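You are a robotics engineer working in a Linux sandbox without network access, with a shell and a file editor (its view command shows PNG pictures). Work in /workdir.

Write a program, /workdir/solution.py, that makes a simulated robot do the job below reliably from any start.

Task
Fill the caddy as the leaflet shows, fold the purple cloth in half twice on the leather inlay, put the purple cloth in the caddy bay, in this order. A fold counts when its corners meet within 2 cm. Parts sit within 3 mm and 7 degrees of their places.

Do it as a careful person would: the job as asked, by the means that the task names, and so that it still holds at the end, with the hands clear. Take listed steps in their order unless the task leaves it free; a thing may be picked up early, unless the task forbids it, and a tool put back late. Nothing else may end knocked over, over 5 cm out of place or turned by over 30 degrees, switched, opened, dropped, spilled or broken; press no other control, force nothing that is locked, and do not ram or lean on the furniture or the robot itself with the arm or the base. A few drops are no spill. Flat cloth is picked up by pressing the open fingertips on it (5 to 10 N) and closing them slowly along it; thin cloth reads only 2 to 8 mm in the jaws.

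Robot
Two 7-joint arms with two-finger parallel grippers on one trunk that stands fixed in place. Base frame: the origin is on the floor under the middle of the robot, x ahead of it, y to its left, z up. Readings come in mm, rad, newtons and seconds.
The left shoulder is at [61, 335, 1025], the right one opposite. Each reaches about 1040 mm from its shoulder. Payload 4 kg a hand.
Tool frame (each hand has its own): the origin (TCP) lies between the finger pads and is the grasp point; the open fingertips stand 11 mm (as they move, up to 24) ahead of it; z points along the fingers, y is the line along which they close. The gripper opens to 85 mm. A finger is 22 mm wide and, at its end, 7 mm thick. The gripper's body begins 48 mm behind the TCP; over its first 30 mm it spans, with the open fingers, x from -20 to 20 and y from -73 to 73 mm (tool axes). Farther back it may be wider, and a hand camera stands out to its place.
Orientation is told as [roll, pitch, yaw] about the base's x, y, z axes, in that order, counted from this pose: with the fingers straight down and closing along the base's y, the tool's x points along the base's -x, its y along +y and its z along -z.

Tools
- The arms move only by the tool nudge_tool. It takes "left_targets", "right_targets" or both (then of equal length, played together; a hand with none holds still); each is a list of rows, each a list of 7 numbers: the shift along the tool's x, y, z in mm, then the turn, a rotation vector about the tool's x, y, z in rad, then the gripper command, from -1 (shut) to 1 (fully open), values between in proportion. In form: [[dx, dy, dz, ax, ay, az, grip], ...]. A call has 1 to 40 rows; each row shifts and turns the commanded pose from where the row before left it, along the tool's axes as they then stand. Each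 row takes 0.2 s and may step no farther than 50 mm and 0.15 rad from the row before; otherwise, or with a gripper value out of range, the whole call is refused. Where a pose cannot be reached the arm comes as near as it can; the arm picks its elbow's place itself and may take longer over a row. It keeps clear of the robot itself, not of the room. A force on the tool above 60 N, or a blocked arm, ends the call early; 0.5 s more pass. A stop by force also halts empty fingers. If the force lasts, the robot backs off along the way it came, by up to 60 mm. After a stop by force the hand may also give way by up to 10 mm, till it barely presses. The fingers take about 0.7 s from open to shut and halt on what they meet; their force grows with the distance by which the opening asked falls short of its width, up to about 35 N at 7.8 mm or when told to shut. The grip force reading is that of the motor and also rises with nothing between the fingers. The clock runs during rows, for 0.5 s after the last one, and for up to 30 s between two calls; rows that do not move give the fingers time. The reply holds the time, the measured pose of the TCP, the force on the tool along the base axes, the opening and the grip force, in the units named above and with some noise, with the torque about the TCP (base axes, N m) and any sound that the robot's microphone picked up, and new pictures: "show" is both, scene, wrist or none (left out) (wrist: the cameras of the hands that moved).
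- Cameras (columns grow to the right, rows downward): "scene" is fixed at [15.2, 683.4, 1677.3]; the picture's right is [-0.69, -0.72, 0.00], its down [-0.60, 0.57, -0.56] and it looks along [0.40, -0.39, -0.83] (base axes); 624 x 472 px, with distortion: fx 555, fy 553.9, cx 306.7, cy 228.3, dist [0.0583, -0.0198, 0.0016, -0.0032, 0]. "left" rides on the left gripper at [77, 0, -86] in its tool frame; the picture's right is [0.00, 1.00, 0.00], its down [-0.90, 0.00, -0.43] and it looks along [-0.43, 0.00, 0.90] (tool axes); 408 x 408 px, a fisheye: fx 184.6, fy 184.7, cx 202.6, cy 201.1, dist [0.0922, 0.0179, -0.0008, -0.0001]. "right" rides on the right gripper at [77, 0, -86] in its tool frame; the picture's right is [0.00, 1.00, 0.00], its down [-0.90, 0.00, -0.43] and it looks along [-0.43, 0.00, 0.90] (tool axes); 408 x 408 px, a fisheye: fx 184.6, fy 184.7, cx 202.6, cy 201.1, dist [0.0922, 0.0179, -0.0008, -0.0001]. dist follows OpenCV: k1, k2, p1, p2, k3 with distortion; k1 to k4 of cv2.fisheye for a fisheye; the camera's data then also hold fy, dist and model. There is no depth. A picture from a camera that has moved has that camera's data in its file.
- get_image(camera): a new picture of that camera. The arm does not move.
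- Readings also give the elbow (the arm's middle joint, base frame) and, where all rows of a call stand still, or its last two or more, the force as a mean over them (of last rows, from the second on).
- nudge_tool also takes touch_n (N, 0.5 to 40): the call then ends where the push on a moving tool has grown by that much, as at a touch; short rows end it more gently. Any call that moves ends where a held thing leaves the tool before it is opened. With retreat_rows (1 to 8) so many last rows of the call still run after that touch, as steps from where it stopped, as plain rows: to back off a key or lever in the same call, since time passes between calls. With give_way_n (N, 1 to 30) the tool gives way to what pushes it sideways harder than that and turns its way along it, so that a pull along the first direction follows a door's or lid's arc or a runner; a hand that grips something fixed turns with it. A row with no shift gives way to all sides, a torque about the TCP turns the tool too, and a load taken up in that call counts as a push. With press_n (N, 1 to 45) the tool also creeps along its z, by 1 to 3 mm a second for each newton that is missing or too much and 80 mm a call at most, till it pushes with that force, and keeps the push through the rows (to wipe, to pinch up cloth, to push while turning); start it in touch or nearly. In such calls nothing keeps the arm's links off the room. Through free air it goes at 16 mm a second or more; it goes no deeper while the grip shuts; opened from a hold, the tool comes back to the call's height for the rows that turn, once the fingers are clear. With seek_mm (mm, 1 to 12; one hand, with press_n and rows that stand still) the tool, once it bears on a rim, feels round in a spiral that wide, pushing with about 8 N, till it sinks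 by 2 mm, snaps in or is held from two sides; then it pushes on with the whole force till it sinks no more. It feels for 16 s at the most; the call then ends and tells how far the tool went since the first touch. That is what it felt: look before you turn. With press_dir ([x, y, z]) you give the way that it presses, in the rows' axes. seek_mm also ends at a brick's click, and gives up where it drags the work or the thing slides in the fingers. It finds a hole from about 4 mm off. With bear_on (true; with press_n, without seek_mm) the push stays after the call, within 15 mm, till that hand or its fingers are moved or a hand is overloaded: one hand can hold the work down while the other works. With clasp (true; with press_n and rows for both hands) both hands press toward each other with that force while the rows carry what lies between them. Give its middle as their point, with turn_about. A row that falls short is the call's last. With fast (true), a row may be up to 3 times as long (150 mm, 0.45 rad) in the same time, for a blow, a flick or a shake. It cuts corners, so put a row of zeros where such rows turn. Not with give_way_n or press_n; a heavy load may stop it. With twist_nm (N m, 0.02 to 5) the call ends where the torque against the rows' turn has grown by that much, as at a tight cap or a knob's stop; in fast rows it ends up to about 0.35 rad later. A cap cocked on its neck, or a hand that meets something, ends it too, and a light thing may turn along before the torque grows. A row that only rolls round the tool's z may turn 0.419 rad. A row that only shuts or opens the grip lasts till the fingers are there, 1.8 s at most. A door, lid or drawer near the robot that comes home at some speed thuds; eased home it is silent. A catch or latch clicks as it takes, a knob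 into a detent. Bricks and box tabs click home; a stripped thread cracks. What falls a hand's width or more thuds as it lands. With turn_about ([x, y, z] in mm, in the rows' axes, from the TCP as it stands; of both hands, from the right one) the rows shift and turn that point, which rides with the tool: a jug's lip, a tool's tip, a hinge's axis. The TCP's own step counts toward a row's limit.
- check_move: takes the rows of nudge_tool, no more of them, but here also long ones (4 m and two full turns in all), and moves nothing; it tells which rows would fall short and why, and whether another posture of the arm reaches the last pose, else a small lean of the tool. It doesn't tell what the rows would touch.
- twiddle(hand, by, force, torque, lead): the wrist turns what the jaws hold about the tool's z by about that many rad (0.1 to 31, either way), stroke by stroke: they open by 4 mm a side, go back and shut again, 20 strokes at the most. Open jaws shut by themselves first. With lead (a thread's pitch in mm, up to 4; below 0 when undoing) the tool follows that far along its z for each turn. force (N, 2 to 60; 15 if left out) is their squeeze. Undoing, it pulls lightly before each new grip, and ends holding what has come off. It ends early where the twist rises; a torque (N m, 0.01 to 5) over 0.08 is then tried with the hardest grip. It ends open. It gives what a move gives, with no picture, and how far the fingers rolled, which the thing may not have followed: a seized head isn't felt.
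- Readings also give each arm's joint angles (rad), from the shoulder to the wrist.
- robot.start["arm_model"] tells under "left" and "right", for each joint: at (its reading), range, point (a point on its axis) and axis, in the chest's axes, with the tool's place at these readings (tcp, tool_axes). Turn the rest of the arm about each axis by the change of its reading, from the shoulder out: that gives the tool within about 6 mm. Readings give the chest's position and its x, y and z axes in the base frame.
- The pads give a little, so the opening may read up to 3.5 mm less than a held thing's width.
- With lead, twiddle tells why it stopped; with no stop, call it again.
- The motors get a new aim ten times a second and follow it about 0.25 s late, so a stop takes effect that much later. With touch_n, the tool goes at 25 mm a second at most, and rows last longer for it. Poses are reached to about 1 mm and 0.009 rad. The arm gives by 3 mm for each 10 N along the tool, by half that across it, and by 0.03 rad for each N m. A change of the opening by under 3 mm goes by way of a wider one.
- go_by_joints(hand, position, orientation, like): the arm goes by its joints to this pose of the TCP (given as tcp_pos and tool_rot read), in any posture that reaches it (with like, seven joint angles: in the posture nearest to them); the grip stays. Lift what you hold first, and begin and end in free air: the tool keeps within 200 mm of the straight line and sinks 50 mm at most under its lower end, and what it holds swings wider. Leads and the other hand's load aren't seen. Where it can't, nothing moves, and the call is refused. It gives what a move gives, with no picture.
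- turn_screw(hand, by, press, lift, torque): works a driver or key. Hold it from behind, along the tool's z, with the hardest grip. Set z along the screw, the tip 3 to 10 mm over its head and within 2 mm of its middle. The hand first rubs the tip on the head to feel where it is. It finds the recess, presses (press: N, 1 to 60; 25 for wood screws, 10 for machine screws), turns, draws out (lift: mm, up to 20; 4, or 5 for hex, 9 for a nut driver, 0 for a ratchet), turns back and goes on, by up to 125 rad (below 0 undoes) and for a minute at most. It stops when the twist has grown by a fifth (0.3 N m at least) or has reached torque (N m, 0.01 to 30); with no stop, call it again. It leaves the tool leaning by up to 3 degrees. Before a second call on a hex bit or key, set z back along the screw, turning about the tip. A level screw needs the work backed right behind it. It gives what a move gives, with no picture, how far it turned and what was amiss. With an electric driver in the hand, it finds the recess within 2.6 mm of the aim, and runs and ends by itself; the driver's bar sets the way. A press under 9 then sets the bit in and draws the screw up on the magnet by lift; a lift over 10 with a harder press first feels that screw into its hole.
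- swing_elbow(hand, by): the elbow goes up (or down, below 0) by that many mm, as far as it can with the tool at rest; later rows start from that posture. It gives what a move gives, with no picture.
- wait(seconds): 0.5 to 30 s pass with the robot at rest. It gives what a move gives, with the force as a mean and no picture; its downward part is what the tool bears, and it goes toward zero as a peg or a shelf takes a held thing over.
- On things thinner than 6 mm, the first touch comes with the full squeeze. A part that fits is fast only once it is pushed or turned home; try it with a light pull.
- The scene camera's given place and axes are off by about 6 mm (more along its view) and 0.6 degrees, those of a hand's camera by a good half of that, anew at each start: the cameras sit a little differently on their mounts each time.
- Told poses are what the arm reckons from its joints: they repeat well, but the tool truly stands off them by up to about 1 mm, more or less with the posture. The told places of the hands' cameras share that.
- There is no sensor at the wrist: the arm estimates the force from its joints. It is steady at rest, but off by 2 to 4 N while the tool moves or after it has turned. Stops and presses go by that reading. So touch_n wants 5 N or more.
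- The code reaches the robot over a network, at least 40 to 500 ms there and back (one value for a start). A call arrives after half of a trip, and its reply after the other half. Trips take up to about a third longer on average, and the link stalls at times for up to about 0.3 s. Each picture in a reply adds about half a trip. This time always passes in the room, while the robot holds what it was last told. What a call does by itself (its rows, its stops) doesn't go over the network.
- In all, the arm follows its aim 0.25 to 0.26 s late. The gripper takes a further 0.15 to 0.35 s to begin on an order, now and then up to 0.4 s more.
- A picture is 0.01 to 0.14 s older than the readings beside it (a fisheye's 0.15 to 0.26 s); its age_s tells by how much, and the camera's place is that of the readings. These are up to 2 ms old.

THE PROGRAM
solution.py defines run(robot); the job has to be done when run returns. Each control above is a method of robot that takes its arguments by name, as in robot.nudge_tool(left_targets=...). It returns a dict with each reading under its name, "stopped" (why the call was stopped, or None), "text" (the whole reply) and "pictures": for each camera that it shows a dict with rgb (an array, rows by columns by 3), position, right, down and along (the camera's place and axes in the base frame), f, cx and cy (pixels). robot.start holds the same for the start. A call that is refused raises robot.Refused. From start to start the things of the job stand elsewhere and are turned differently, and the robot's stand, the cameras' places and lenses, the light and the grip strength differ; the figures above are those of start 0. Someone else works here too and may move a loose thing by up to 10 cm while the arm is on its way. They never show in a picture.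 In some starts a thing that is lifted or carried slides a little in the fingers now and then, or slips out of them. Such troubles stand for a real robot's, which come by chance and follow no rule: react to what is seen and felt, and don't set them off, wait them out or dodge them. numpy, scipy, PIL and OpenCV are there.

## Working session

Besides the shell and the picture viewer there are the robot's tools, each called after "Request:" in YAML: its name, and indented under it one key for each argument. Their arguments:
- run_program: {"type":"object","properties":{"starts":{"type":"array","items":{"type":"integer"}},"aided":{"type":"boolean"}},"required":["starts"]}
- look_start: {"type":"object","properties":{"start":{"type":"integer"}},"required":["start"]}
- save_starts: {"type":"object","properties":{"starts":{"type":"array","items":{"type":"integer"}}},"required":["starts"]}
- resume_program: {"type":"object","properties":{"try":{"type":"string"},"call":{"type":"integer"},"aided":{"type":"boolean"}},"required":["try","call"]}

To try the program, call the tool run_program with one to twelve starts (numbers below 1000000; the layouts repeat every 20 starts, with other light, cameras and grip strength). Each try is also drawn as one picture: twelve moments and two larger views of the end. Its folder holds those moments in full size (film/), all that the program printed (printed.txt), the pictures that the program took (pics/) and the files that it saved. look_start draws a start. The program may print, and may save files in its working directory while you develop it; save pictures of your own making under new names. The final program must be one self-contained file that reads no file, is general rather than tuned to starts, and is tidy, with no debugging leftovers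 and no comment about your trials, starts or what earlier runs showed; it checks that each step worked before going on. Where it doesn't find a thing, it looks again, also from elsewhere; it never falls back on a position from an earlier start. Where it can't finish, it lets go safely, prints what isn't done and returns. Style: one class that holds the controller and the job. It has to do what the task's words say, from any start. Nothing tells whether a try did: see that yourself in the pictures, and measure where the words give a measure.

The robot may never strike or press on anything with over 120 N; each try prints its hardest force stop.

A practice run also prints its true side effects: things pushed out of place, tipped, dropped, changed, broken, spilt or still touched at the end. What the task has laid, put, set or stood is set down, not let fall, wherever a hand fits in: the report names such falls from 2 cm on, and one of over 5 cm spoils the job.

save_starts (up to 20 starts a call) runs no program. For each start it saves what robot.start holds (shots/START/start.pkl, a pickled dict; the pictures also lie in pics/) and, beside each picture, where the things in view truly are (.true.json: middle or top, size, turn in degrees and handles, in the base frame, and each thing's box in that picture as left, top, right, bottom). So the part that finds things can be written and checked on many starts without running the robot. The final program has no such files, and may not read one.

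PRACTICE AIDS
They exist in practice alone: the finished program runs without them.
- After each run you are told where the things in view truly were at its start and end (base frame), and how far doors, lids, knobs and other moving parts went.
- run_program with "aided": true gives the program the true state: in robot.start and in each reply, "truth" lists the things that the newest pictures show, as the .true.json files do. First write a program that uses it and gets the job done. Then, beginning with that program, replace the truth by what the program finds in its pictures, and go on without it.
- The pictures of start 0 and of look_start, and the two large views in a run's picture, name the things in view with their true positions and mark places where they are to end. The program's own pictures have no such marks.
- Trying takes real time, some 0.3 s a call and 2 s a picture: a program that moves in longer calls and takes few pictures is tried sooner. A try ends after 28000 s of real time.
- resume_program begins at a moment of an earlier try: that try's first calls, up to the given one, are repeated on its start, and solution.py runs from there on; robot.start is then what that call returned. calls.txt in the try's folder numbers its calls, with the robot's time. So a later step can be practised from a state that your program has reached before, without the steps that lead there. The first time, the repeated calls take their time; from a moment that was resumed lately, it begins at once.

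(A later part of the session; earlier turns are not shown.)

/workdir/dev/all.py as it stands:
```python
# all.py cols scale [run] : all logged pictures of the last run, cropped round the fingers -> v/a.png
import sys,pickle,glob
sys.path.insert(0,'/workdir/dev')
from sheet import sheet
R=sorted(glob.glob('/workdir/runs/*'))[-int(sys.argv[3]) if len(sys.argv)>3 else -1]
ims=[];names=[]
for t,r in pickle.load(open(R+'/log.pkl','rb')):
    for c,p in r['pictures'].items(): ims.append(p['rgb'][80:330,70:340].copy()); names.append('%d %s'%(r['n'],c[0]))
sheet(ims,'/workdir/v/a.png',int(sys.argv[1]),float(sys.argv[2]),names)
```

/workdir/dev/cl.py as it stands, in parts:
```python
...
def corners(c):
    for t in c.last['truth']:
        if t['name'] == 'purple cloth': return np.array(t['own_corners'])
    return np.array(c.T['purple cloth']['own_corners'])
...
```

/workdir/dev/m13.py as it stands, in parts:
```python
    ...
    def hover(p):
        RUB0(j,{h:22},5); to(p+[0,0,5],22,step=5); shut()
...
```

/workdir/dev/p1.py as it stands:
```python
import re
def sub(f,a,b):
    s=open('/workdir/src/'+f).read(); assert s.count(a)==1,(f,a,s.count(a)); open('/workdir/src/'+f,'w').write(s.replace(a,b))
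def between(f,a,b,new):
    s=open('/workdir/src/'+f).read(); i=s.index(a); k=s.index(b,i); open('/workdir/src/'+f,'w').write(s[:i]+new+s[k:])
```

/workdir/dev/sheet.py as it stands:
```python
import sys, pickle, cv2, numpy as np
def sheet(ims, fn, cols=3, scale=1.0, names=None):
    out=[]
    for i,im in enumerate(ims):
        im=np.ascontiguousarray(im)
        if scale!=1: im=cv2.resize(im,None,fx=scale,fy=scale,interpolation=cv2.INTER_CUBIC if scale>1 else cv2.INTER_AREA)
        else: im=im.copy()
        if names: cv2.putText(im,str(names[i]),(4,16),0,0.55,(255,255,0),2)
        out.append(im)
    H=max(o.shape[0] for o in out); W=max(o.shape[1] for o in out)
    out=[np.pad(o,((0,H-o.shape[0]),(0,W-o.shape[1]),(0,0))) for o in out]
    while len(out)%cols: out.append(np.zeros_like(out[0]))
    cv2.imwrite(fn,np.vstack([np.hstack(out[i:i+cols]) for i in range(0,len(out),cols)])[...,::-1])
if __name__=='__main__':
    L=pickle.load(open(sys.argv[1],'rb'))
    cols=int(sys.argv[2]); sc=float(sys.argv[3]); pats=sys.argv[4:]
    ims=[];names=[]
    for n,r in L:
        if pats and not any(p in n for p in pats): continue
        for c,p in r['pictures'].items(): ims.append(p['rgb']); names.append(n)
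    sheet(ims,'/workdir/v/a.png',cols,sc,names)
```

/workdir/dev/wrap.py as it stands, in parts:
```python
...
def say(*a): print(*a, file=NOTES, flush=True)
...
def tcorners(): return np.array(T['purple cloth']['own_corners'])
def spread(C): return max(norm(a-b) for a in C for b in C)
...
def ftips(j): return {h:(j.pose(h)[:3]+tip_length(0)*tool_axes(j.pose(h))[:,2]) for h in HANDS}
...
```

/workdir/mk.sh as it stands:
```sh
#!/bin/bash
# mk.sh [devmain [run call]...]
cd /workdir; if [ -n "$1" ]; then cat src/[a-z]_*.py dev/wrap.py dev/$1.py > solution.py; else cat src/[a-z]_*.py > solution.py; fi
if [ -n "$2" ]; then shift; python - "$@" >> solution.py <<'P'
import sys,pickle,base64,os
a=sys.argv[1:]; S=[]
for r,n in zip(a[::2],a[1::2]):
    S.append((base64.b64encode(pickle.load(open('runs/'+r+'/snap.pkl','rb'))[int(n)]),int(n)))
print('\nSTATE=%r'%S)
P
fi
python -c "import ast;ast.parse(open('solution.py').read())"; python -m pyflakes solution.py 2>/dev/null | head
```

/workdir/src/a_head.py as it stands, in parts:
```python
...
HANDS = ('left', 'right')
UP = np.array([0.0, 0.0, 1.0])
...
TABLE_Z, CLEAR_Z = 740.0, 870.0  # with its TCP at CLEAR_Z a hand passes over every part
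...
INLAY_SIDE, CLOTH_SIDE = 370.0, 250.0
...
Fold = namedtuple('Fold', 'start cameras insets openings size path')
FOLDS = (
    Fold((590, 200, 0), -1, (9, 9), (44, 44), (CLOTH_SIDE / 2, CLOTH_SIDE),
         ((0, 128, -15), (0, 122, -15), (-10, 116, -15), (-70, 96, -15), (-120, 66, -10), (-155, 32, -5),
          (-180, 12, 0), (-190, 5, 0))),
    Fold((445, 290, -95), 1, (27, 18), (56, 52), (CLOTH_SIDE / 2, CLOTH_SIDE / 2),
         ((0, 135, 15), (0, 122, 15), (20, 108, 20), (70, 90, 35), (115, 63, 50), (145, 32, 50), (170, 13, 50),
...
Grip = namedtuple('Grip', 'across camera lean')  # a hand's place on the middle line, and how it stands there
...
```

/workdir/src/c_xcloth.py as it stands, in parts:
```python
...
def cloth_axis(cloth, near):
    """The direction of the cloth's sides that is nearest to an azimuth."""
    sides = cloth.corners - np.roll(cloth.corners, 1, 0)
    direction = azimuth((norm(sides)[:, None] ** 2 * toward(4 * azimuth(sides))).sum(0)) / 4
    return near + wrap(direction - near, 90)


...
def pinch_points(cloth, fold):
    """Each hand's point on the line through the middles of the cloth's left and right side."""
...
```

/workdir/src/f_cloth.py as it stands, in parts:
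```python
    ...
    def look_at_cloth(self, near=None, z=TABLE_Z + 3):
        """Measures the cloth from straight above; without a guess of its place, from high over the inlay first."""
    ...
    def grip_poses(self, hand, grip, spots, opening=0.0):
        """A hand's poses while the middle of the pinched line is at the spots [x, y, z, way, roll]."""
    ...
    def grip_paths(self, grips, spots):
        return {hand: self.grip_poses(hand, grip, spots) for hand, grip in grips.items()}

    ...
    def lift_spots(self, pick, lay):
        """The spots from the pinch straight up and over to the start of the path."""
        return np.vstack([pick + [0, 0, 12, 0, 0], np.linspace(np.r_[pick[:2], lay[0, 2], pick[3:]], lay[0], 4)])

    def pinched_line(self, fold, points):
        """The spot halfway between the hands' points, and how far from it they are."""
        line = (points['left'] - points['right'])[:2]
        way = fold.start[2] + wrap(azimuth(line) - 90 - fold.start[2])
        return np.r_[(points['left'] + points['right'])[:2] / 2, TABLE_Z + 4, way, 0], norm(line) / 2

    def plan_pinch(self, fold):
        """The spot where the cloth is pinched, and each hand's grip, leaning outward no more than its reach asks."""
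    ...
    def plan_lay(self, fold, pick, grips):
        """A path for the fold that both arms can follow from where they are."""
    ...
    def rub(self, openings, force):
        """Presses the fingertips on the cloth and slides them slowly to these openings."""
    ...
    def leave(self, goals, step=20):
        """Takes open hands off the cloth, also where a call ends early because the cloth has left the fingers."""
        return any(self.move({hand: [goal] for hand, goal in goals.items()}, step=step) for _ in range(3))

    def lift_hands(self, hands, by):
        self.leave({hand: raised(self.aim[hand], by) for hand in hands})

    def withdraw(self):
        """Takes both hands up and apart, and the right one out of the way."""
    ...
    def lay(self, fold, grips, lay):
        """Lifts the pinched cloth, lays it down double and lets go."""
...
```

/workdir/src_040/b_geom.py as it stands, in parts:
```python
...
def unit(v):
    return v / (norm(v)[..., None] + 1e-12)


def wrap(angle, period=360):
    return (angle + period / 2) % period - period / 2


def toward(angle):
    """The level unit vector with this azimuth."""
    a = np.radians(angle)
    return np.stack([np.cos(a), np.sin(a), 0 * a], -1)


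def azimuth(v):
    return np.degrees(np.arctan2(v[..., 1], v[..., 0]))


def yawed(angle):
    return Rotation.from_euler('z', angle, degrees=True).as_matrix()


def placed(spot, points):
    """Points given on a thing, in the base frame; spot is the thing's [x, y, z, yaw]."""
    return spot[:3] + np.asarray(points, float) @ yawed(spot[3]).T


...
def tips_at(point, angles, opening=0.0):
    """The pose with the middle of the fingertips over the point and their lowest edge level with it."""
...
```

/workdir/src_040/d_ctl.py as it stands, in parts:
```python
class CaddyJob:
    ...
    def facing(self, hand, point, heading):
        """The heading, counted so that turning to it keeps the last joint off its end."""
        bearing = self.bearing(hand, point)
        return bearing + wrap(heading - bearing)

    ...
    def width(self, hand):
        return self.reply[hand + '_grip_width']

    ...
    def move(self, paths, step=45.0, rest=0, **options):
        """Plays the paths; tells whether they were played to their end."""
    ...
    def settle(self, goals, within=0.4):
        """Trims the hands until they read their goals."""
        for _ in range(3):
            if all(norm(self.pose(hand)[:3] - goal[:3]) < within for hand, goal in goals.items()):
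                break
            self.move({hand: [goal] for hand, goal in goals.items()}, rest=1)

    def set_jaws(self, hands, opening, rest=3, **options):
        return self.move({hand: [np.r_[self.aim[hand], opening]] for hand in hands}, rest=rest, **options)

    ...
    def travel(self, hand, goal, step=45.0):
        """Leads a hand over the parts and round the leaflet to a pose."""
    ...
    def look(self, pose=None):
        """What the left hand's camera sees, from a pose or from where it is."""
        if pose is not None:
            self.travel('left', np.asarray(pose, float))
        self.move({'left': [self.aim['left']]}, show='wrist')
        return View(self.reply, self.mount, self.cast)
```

View /workdir/v/a.png

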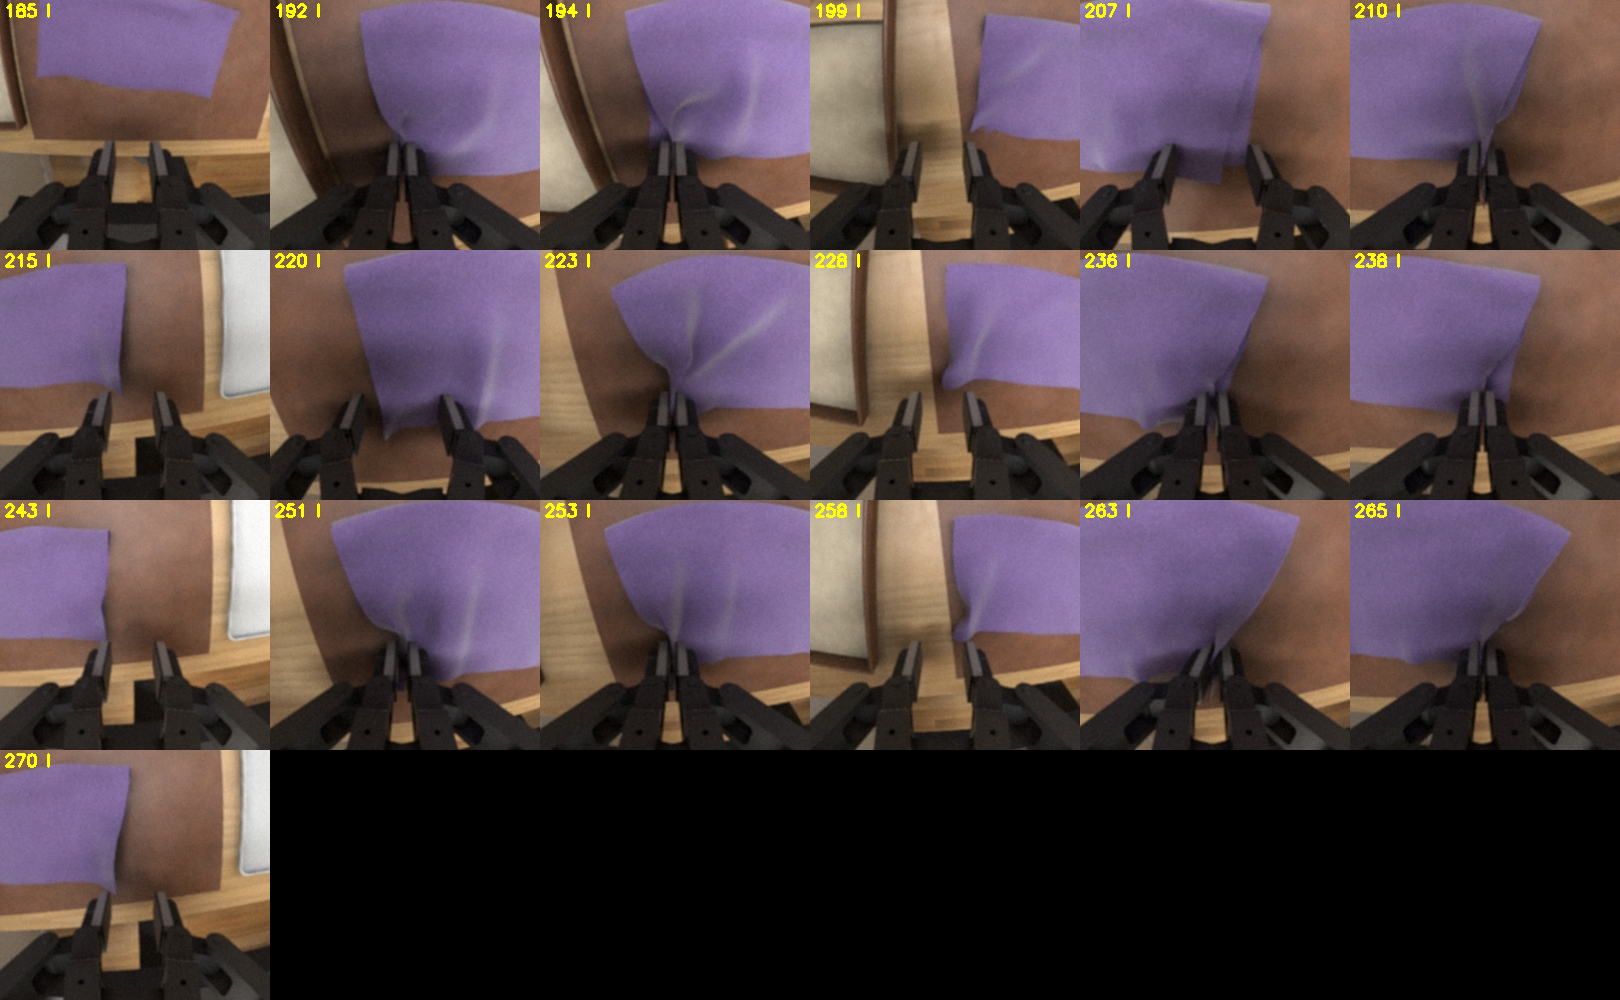

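```bash
cd /workdir && cat > dev/m16.py <<'E'
def main(j):
    h='left'; j.look()
    def trial(A,roll,force,end_roll,side=0):
        way=cloth_axis(j.cloth,-95); m=np.r_[j.cloth.corners.mean(0)[:2],TABLE_Z,way]
        B=(j.cloth.border-m[:3])@yawed(way); x=B[abs(B[:,1]-side)<12,0]; m[:3]=placed(m,[x[x>0].mean(),side,0])
        head=j.facing(h,m,way+90); W=A+8
        def P(s,z,w=0,r=0,o=m): return np.r_[tips_at(placed(o,[s,0,z]),[head+wrap(o[3]-way),0,r],w),w]
        def show(tag,o=m):
            j.move({h:[j.aim[h]]},show='wrist'); C=tcorners()[[0,3,2,1]]; D=(C-ftips(j)[h]*[1,1,0]-[0,0,740])@yawed(o[3])
            say('    ',tag,j.robot.n,'w',j.width(h),'along',D[:,0].round().astype(int),'across',D[:,1].round().astype(int),'z',D[:,2].astype(int),'spread %.0f'%spread(C))
        say(A,roll,force,end_roll,side)
        s0=8-W/2
        j.travel(h,P(s0,45,W)); j.move({h:[P(s0,3,W,roll)]},step=15,rest=1); z=j.aim[h][2]
        j.move({h:[np.r_[P(-A+w/2,3,w,roll)[:2],z,head,0,roll,w] for w in np.r_[[W]*6,np.linspace(W,0,int(W/3.7)+1)]]},rest=3,press_n=force); show('pinch')
        o=np.array([470,245,TABLE_Z,-95.]); L=125-A
        j.move({h:[P(-A,15),P(-A-50,70),P(0,L+22,0,10,o)]},step=15,rest=2); show('hang',o)
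        j.move({h:[P(s*L/100,z*L/110,0,r*end_roll,o) for s,z,r in ((0,122,.3),(20,108,.4),(60,90,.7),(95,63,1),(120,32,1),(135,13,1),(145,5,1))]},step=15); show('laid',o)
        j.set_jaws([h],28); sl=np.sin(np.radians(end_roll))
        j.leave({h:P(1.45*L+40*sl,28,0,end_roll,o)[:6]},step=10); j.leave({h:P(1.45*L+55*sl,70,0,end_roll/2,o)[:6]},step=12)
        j.look_at_cloth(placed(o,[1.45*L-30,0,0]))
    trial(32,3,7,50); trial(25,3,7,50); trial(40,3,7,50); trial(32,8,7,30)
E
./mk.sh m16 040_start153 223
```

```text
(no output)
```

Request:
resume_program:
  try: "040_start153"
  call: 223
  aided: true

```text
start 153: the program ran to its end; ended at 606 s after 59 calls; force stops 0; side effects: none; picture: runs/055_start153/film.png
truly, at the start (base frame, mm): silver dip jar middle [680.0, -125.0, 769.0], turned -64.0 degrees; polish bottle middle [631.0, 55.0, 781.0], turned 125.0 degrees; rinse bottle middle [483.0, -107.0, 781.0], turned -26.0 degrees; rouge stick middle [540.0, 14.0, 770.0], turned -177.0 degrees; swab tube middle [478.0, -269.0, 772.0], turned -116.0 degrees; wax stick middle [524.0, -43.0, 770.0], turned -87.0 degrees; dusting brush middle [588.0, -163.0, 780.0], turned 57.0 degrees; purple cloth middle [572.0, 129.0, 740.0], its own corners [[444.0, 259.0, 741.0], [439.0, 10.0, 741.0], [692.0, 3.0, 741.0], [696.0, 252.0, 742.0]], 100% lying open; leather inlay top [570.0, 130.0, 740.0], turned -90.0 degrees; caddy bay top [508.0, 420.0, 745.0], turned -90.0 degrees; caddy middle [565.0, 420.0, 754.0], turned -90.0 degrees; grey goods tray middle [565.0, -145.0, 745.0], turned -90.0 degrees; silver care set leaflet middle [897.0, 182.0, 873.0], turned -75.0 degrees
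truly, at the end (base frame, mm): silver dip jar middle [689.0, 481.0, 770.0], turned -29.0 degrees; polish bottle middle [692.0, 417.0, 785.0], turned 68.0 degrees; rinse bottle middle [691.0, 358.0, 782.0], turned -37.0 degrees; rouge stick middle [630.0, 486.0, 774.0], turned 127.0 degrees; swab tube middle [631.0, 439.0, 777.0], turned -141.0 degrees; wax stick middle [631.0, 393.0, 775.0], turned -56.0 degrees; dusting brush middle [630.0, 350.0, 781.0], turned 26.0 degrees; purple cloth middle [468.0, 155.0, 749.0], its own corners [[382.0, 171.0, 741.0], [411.0, 225.0, 743.0], [463.0, 262.0, 741.0], [500.0, 229.0, 747.0]], 34% lying open; leather inlay top [570.0, 130.0, 740.0], turned -90.0 degrees; caddy bay top [508.0, 420.0, 745.0], turned -90.0 degrees; grey goods tray middle [565.0, -145.0, 745.0], turned -90.0 degrees; caddy middle [565.0, 420.0, 754.0], turned -90.0 degrees
```

```bash
cd /workdir; R=$(ls -d runs/* | tail -1); grep -v MOVED $R/notes.txt | cut -c1-160; python3 dev/all.py 6 1.0
```

```text
32 3 7 50 0
     pinch 228 w 2.9 along [ -90  -99 -102  -96] across [-70 -51 -65 -68] z [4 3 2 1] spread 21
     hang 230 w 2.9 along [-2 -9 10 19] across [-78 -46 -62 -62] z [35 11  1  3] spread 41
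     laid 232 w 2.9 along [ -75 -100 -118  -99] across [-83 -52 -60 -69] z [2 3 1 1] spread 49
cloth 238 size [140 150] SPREAD 49 (c3 c0 c1 c2) along [ -1  23  -2 -20] across [ 14 -18  -3   7] z [3 2 1 1]
25 3 7 50 0
     pinch 242 w 2.0 along [ -84 -108 -128 -111] across [-80 -51 -56 -65] z [3 3 1 1] spread 51
     hang 244 w 1.6 along [-19   6  -8  22] across [-74 -42 -52 -64] z [28  2  1  1] spread 49
     laid 246 w 2.0 along [ -83 -140 -156 -121] across [-83 -21 -31 -61] z [7 2 1 1] spread 90
cloth 254 size [150 174] SPREAD 90 (c3 c0 c1 c2) along [-18  45   5 -33] across [ 26 -29 -12  14] z [2 8 1 1]
40 3 7 50 0
     pinch 258 w 2.3 along [ -44 -113 -131  -93] across [-91 -39 -44 -71] z [5 2 1 1] spread 99
     hang 260 w 2.3 along [ -7 -15 -31  12] across [-85 -24 -27 -60] z [43  2  1  1] spread 76
     laid 262 w 2.3 along [ -51 -132 -149 -106] across [-92 -11 -21 -60] z [4 2 1 1] spread 121
cloth 268 size [160 169] SPREAD 118 (c3 c0 c1 c2) along [-12  42   2 -32] across [ 39 -58 -14  33] z [2 2 1 1]
32 8 7 30 0
     pinch 272 w 2.3 along [ -65 -120 -143 -112] across [-71  30  21 -28] z [11  2  1  1] spread 121
     hang 274 w 2.0 along [-47 -40 -69  -7] across [-74  29   7 -52] z [72  3  1  1] spread 124
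     laid 276 w 2.0 along [ -52 -120 -151 -109] across [-80  32  -7 -57] z [1 7 1 2] spread 131
cloth 282 size [150 196] SPREAD 132 (c3 c0 c1 c2) along [-32  70   9 -47] across [ 52 -30 -27   5] z [7 1 3 1]
end 282 606.0 elbow 185.10000000000002 253
```

View /workdir/v/a.png

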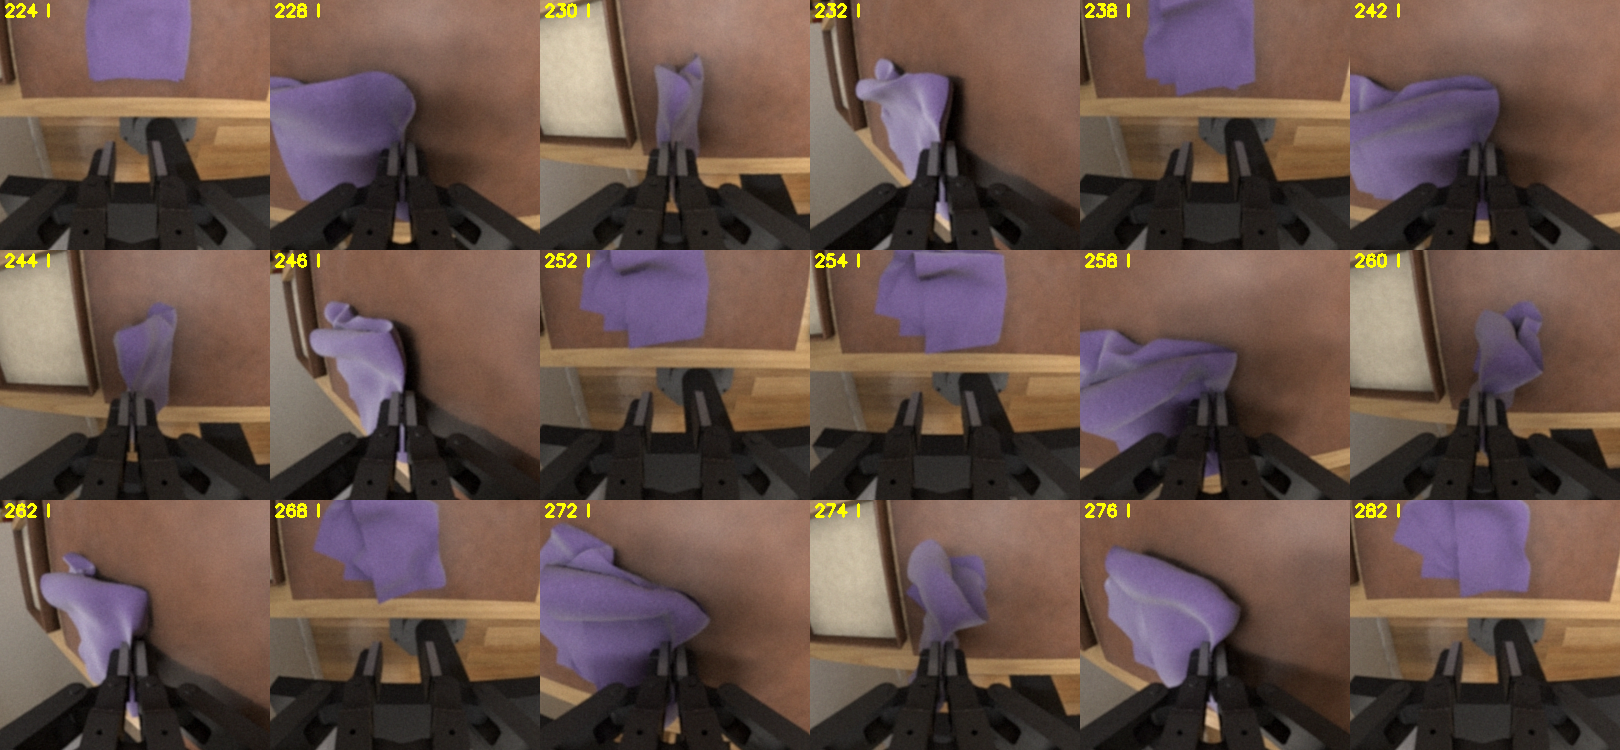

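```bash
cd /workdir && python3 - <<'E'
exec(open('/workdir/dev/p1.py').read())
between('a_head.py','FOLDS = (','CARRY_GRIPS','''FOLDS = (
    Fold((340, 200, 0), -1, (9, 9), (44, 44), (CLOTH_SIDE / 2, CLOTH_SIDE),
         ((0, 125, 0), (0, 122, 0), (10, 115, 0), (60, 92, 0), (100, 65, 0), (135, 32, 0), (160, 12, 0), (170, 5, 0))),
    Fold((445, 290, -95), 1, (18, 11), (52, 52), (CLOTH_SIDE / 2, CLOTH_SIDE / 2),
         ((0, 135, 15), (0, 122, 15), (20, 108, 20), (70, 90, 35), (115, 63, 50), (145, 32, 50), (170, 13, 50),
          (185, 5, 50))),
)
''')
E
grep -n "def pinch_points" -A16 src_040/c_xcloth.py
cat > dev/m17.py <<'E'
DRAG,W,IN_L,IN_R,LEAN_L,LEAN_R,SH_L=10,50,16,17,10,5,4
def main(j):
    fold=FOLDS[1]._replace(openings=(W,W),insets=(0,0)); E=pinch_points(j.cloth,fold)
    u=unit((E['left']-E['right'])*[1,1,0]); e=np.cross(u,UP); way=azimuth(e); O=E['right']*[1,1,0]+[0,0,740]
    def show(tag):
        j.move({h:[j.aim[h]] for h in HANDS},show='wrist') if tag!='drag' else j.move({'left':[j.aim['left']]},show='wrist')
        C=tcorners()[[0,3,2,1]]; D=(C-ftips(j)['right']*[1,1,0]-[0,0,740])@yawed(azimuth(ftips(j)['left']-ftips(j)['right'])-90)
        say('  ',tag,j.robot.n,'w',j.width('left'),j.width('right'),'along',D[:,0].round().astype(int),'across',D[:,1].round().astype(int),'z',D[:,2].astype(int),'spread %.0f'%spread(C))
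    def pose(h,inset,z,lean,shift=0):
        sd=1 if h=='left' else -1; p=E[h]*[1,1,0]+[0,0,740+z]-sd*inset*u+shift*e
        return j.grip_poses(h,Grip(sd*1e-6,1,lean),np.r_[p,way,0],W)[0]
    pick,grips=j.plan_pinch(fold._replace(insets=(IN_L,IN_R))); j.hover(fold,pick,grips); lay=j.plan_lay(fold,pick,grips); show('start')
    if DRAG:
        G={'left':pose('left',38,14,10),'right':pose('right',13.5,3,15)}
        j.move({h:[g] for h,g in G.items()},step=15,rest=1); j.settle(G)
        j.move({'right':[j.aim['right']]*6},press_n=10,bear_on=True)
        j.move({'left':[pose('left',38,4,10)]},step=10); a=j.aim['left']
        j.move({'left':[a]*5+[a+np.r_[u*d,0,0,0] for d in np.linspace(0,DRAG,5)]},rest=2,press_n=6); say('tips',[((t-O)@yawed(way)).round(1) for t in ftips(j).values()])
        j.lift_hands(['left'],18); j.lift_hands(['right'],8); show('shifted')
    G={'left':pose('left',IN_L-DRAG/2,14,LEAN_L,SH_L),'right':pose('right',IN_R,4,LEAN_R)}
    j.move({h:[g] for h,g in G.items()},step=15,rest=1); j.settle(G)
    j.move({h:[j.aim[h]]*4 for h in HANDS},press_n=9); j.rub(dict.fromkeys(HANDS,0),9); show('pinch')
    pick,half=j.pinched_line(fold,ftips(j))
    G={'left':Grip(half-0.5,1,LEAN_L),'right':Grip(0.5-half,1,max(LEAN_R,10))}; lay[:-1,2]-=(W-50)/2*(lay[:-1,2]-745)/110
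    j.move(j.grip_paths(G,j.lift_spots(pick,lay)),step=15,rest=2); show('hang')
    j.move(j.grip_paths(G,lay[1:]),step=15); show('laid')
    j.set_jaws(HANDS,24)
    slant = np.sin(np.radians(lay[-1, 4])) * toward(lay[-1, 3])
    for ahead, up in ((32, 25), (52, 70)):
        spot = lay[-1] + [*(ahead * slant + up * UP), 0, -up * lay[-1, 4] / 250]
        j.leave({hand: poses[0] for hand, poses in j.grip_paths(G, spot).items()}, step=12)
    j.withdraw(); j.look_at_cloth(0.75 * lay[-1] + 0.25 * lay[0])
E
./mk.sh m17 040_start153 184 040_start155 276 040_start152 192 040_start159 200
```

```text
33:def pinch_points(cloth, fold):
34-    """Each hand's point on the line that halves the cloth's open sides at a right angle."""
35-    corners = cloth.corners[(cloth.corners @ toward(cloth_axis(cloth, fold.start[2]) + 90)).argsort()[::-1]]
36-    sides = np.array([pair[(pair @ toward(fold.start[2])).argsort()] for pair in (corners[:2], corners[2:])])
37-    back, front = np.average(sides, 0, fold.open_sides)
38-    axes = yawed(azimuth(front - back))
39-    middle = (front + back) / 2 + fold.shift * axes[:, 0]
40-    border = (cloth.border - middle) @ axes
41-    across = border[abs(border[:, 0]) < 22, 1]
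42-    return {hand: middle + (across[side * across > side * across.mean()].mean() - side * inset) * axes[:, 1]
43-            for hand, side, inset in zip(HANDS, (1, -1), fold.insets)}
44-
45-
46-def has_moved(cloth, view):
47-    """Whether the picture shows purple outside the outline."""
48-    outside = cloth.border + 12 * unit(cloth.border - cloth.corners.mean(0))
49-    return np.mean(seen_at([view], 'purple', outside) > 0.5) > 0.1
```

Request:
resume_program:
  try: "040_start153"
  call: 184
  aided: true

```text
start 153: the program ran to its end; ended at 387 s after 3 calls; force stops 0; side effects: none; picture: runs/056_start153/film.png
truly, at the start (base frame, mm): silver dip jar middle [680.0, -125.0, 769.0], turned -64.0 degrees; polish bottle middle [631.0, 55.0, 781.0], turned 125.0 degrees; rinse bottle middle [483.0, -107.0, 781.0], turned -26.0 degrees; rouge stick middle [540.0, 14.0, 770.0], turned -177.0 degrees; swab tube middle [478.0, -269.0, 772.0], turned -116.0 degrees; wax stick middle [524.0, -43.0, 770.0], turned -87.0 degrees; dusting brush middle [588.0, -163.0, 780.0], turned 57.0 degrees; purple cloth middle [572.0, 129.0, 740.0], its own corners [[444.0, 259.0, 741.0], [439.0, 10.0, 741.0], [692.0, 3.0, 741.0], [696.0, 252.0, 742.0]], 100% lying open; leather inlay top [570.0, 130.0, 740.0], turned -90.0 degrees; caddy bay top [508.0, 420.0, 745.0], turned -90.0 degrees; caddy middle [565.0, 420.0, 754.0], turned -90.0 degrees; grey goods tray middle [565.0, -145.0, 745.0], turned -90.0 degrees; silver care set leaflet middle [897.0, 182.0, 873.0], turned -75.0 degrees
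truly, at the end (base frame, mm): silver dip jar middle [689.0, 481.0, 770.0], turned -29.0 degrees; polish bottle middle [692.0, 417.0, 785.0], turned 68.0 degrees; rinse bottle middle [691.0, 358.0, 782.0], turned -37.0 degrees; rouge stick middle [630.0, 486.0, 774.0], turned 127.0 degrees; swab tube middle [631.0, 439.0, 777.0], turned -141.0 degrees; wax stick middle [631.0, 393.0, 775.0], turned -56.0 degrees; dusting brush middle [630.0, 350.0, 781.0], turned 26.0 degrees; purple cloth middle [529.0, 157.0, 742.0], its own corners [[484.0, 292.0, 742.0], [452.0, 45.0, 741.0], [455.0, 43.0, 741.0], [493.0, 289.0, 741.0]], 54% lying open; leather inlay top [570.0, 130.0, 740.0], turned -90.0 degrees; caddy bay top [508.0, 420.0, 745.0], turned -90.0 degrees; silver care set leaflet middle [897.0, 182.0, 873.0], turned -75.0 degrees; caddy middle [565.0, 420.0, 754.0], turned -90.0 degrees; grey goods tray middle [565.0, -145.0, 745.0], turned -90.0 degrees
         ~~~~~~~^^^^^^^^^^^^^^^^^
  File "solution.py", line 1112, in hover
    self.travel(hand, np.r_[above[:2], CLEAR_Z, above[3:], opening])
    ~~~~~~~~~~~^^^^^^^^^^^^^^^^^^^^^^^^^^^^^^^^^^^^^^^^^^^^^^^^^^^^^
  File "solution.py", line 714, in travel
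    self.go(hand, np.r_[middle, goal[6:]], last, goal[:6], step=step)
    ~~~~~~~^^^^^^^^^^^^^^^^^^^^^^^^^^^^^^^^^^^^^^^^^^^^^^^^^^^^^^^^^^
  File "solution.py", line 671, in go
    raise Trouble(f"the {hand} hand did not get there: {self.reply['stopped'] or 'out of reach'}")
<run_path>.Trouble: the right hand did not get there: out of reach
```

```bash
cd /workdir; R=$(ls -d runs/* | tail -1); grep -v MOVED $R/notes.txt | cut -c1-160; python3 dev/all.py 4 1.4
```

```text
   STOP 187 387.2 nudge_tool ight hand out of reach, approached as far as the arm can: row 12 (row 12: the arm would meet the other arm; short by 11.0 mm and 0.
right joints allow a turn about the tool's z of: [5.585, 0.0]
 [606.2, 143.2, 869.5]
Traceback (most recent call last):
  File "solution.py", line 1313, in run
    try: main(j)
         ~~~~^^^
  File "solution.py", line 1358, in main
    pick,grips=j.plan_pinch(fold._replace(insets=(IN_L,IN_R))); j.hover(fold,pick,grips); lay=j.plan_lay(fold,pick,grips); show('start')
                                                                ~~~~~~~^^^^^^^^^^^^^^^^^
  File "solution.py", line 1112, in hover
    self.travel(hand, np.r_[above[:2], CLEAR_Z, above[3:], opening])
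    ~~~~~~~~~~~^^^^^^^^^^^^^^^^^^^^^^^^^^^^^^^^^^^^^^^^^^^^^^^^^^^^^
  File "solution.py", line 714, in travel
    self.go(hand, np.r_[middle, goal[6:]], last, goal[:6], step=step)
    ~~~~~~~^^^^^^^^^^^^^^^^^^^^^^^^^^^^^^^^^^^^^^^^^^^^^^^^^^^^^^^^^^
  File "solution.py", line 671, in go
    raise Trouble(f"the {hand} hand did not get there: {self.reply['stopped'] or 'out of reach'}")
<run_path>.Trouble: the right hand did not get there: out of reach

end 187 387.2 elbow 86.19999999999999 186Traceback (most recent call last):
  File "/workdir/dev/all.py", line 9, in <module>
    sheet(ims,'/workdir/v/a.png',int(sys.argv[1]),float(sys.argv[2]),names)
    ~~~~~^^^^^^^^^^^^^^^^^^^^^^^^^^^^^^^^^^^^^^^^^^^^^^^^^^^^^^^^^^^^^^^^^^
  File "/workdir/dev/sheet.py", line 10, in sheet
    H=max(o.shape[0] for o in out); W=max(o.shape[1] for o in out)
ValueError: max() iterable argument is empty
```

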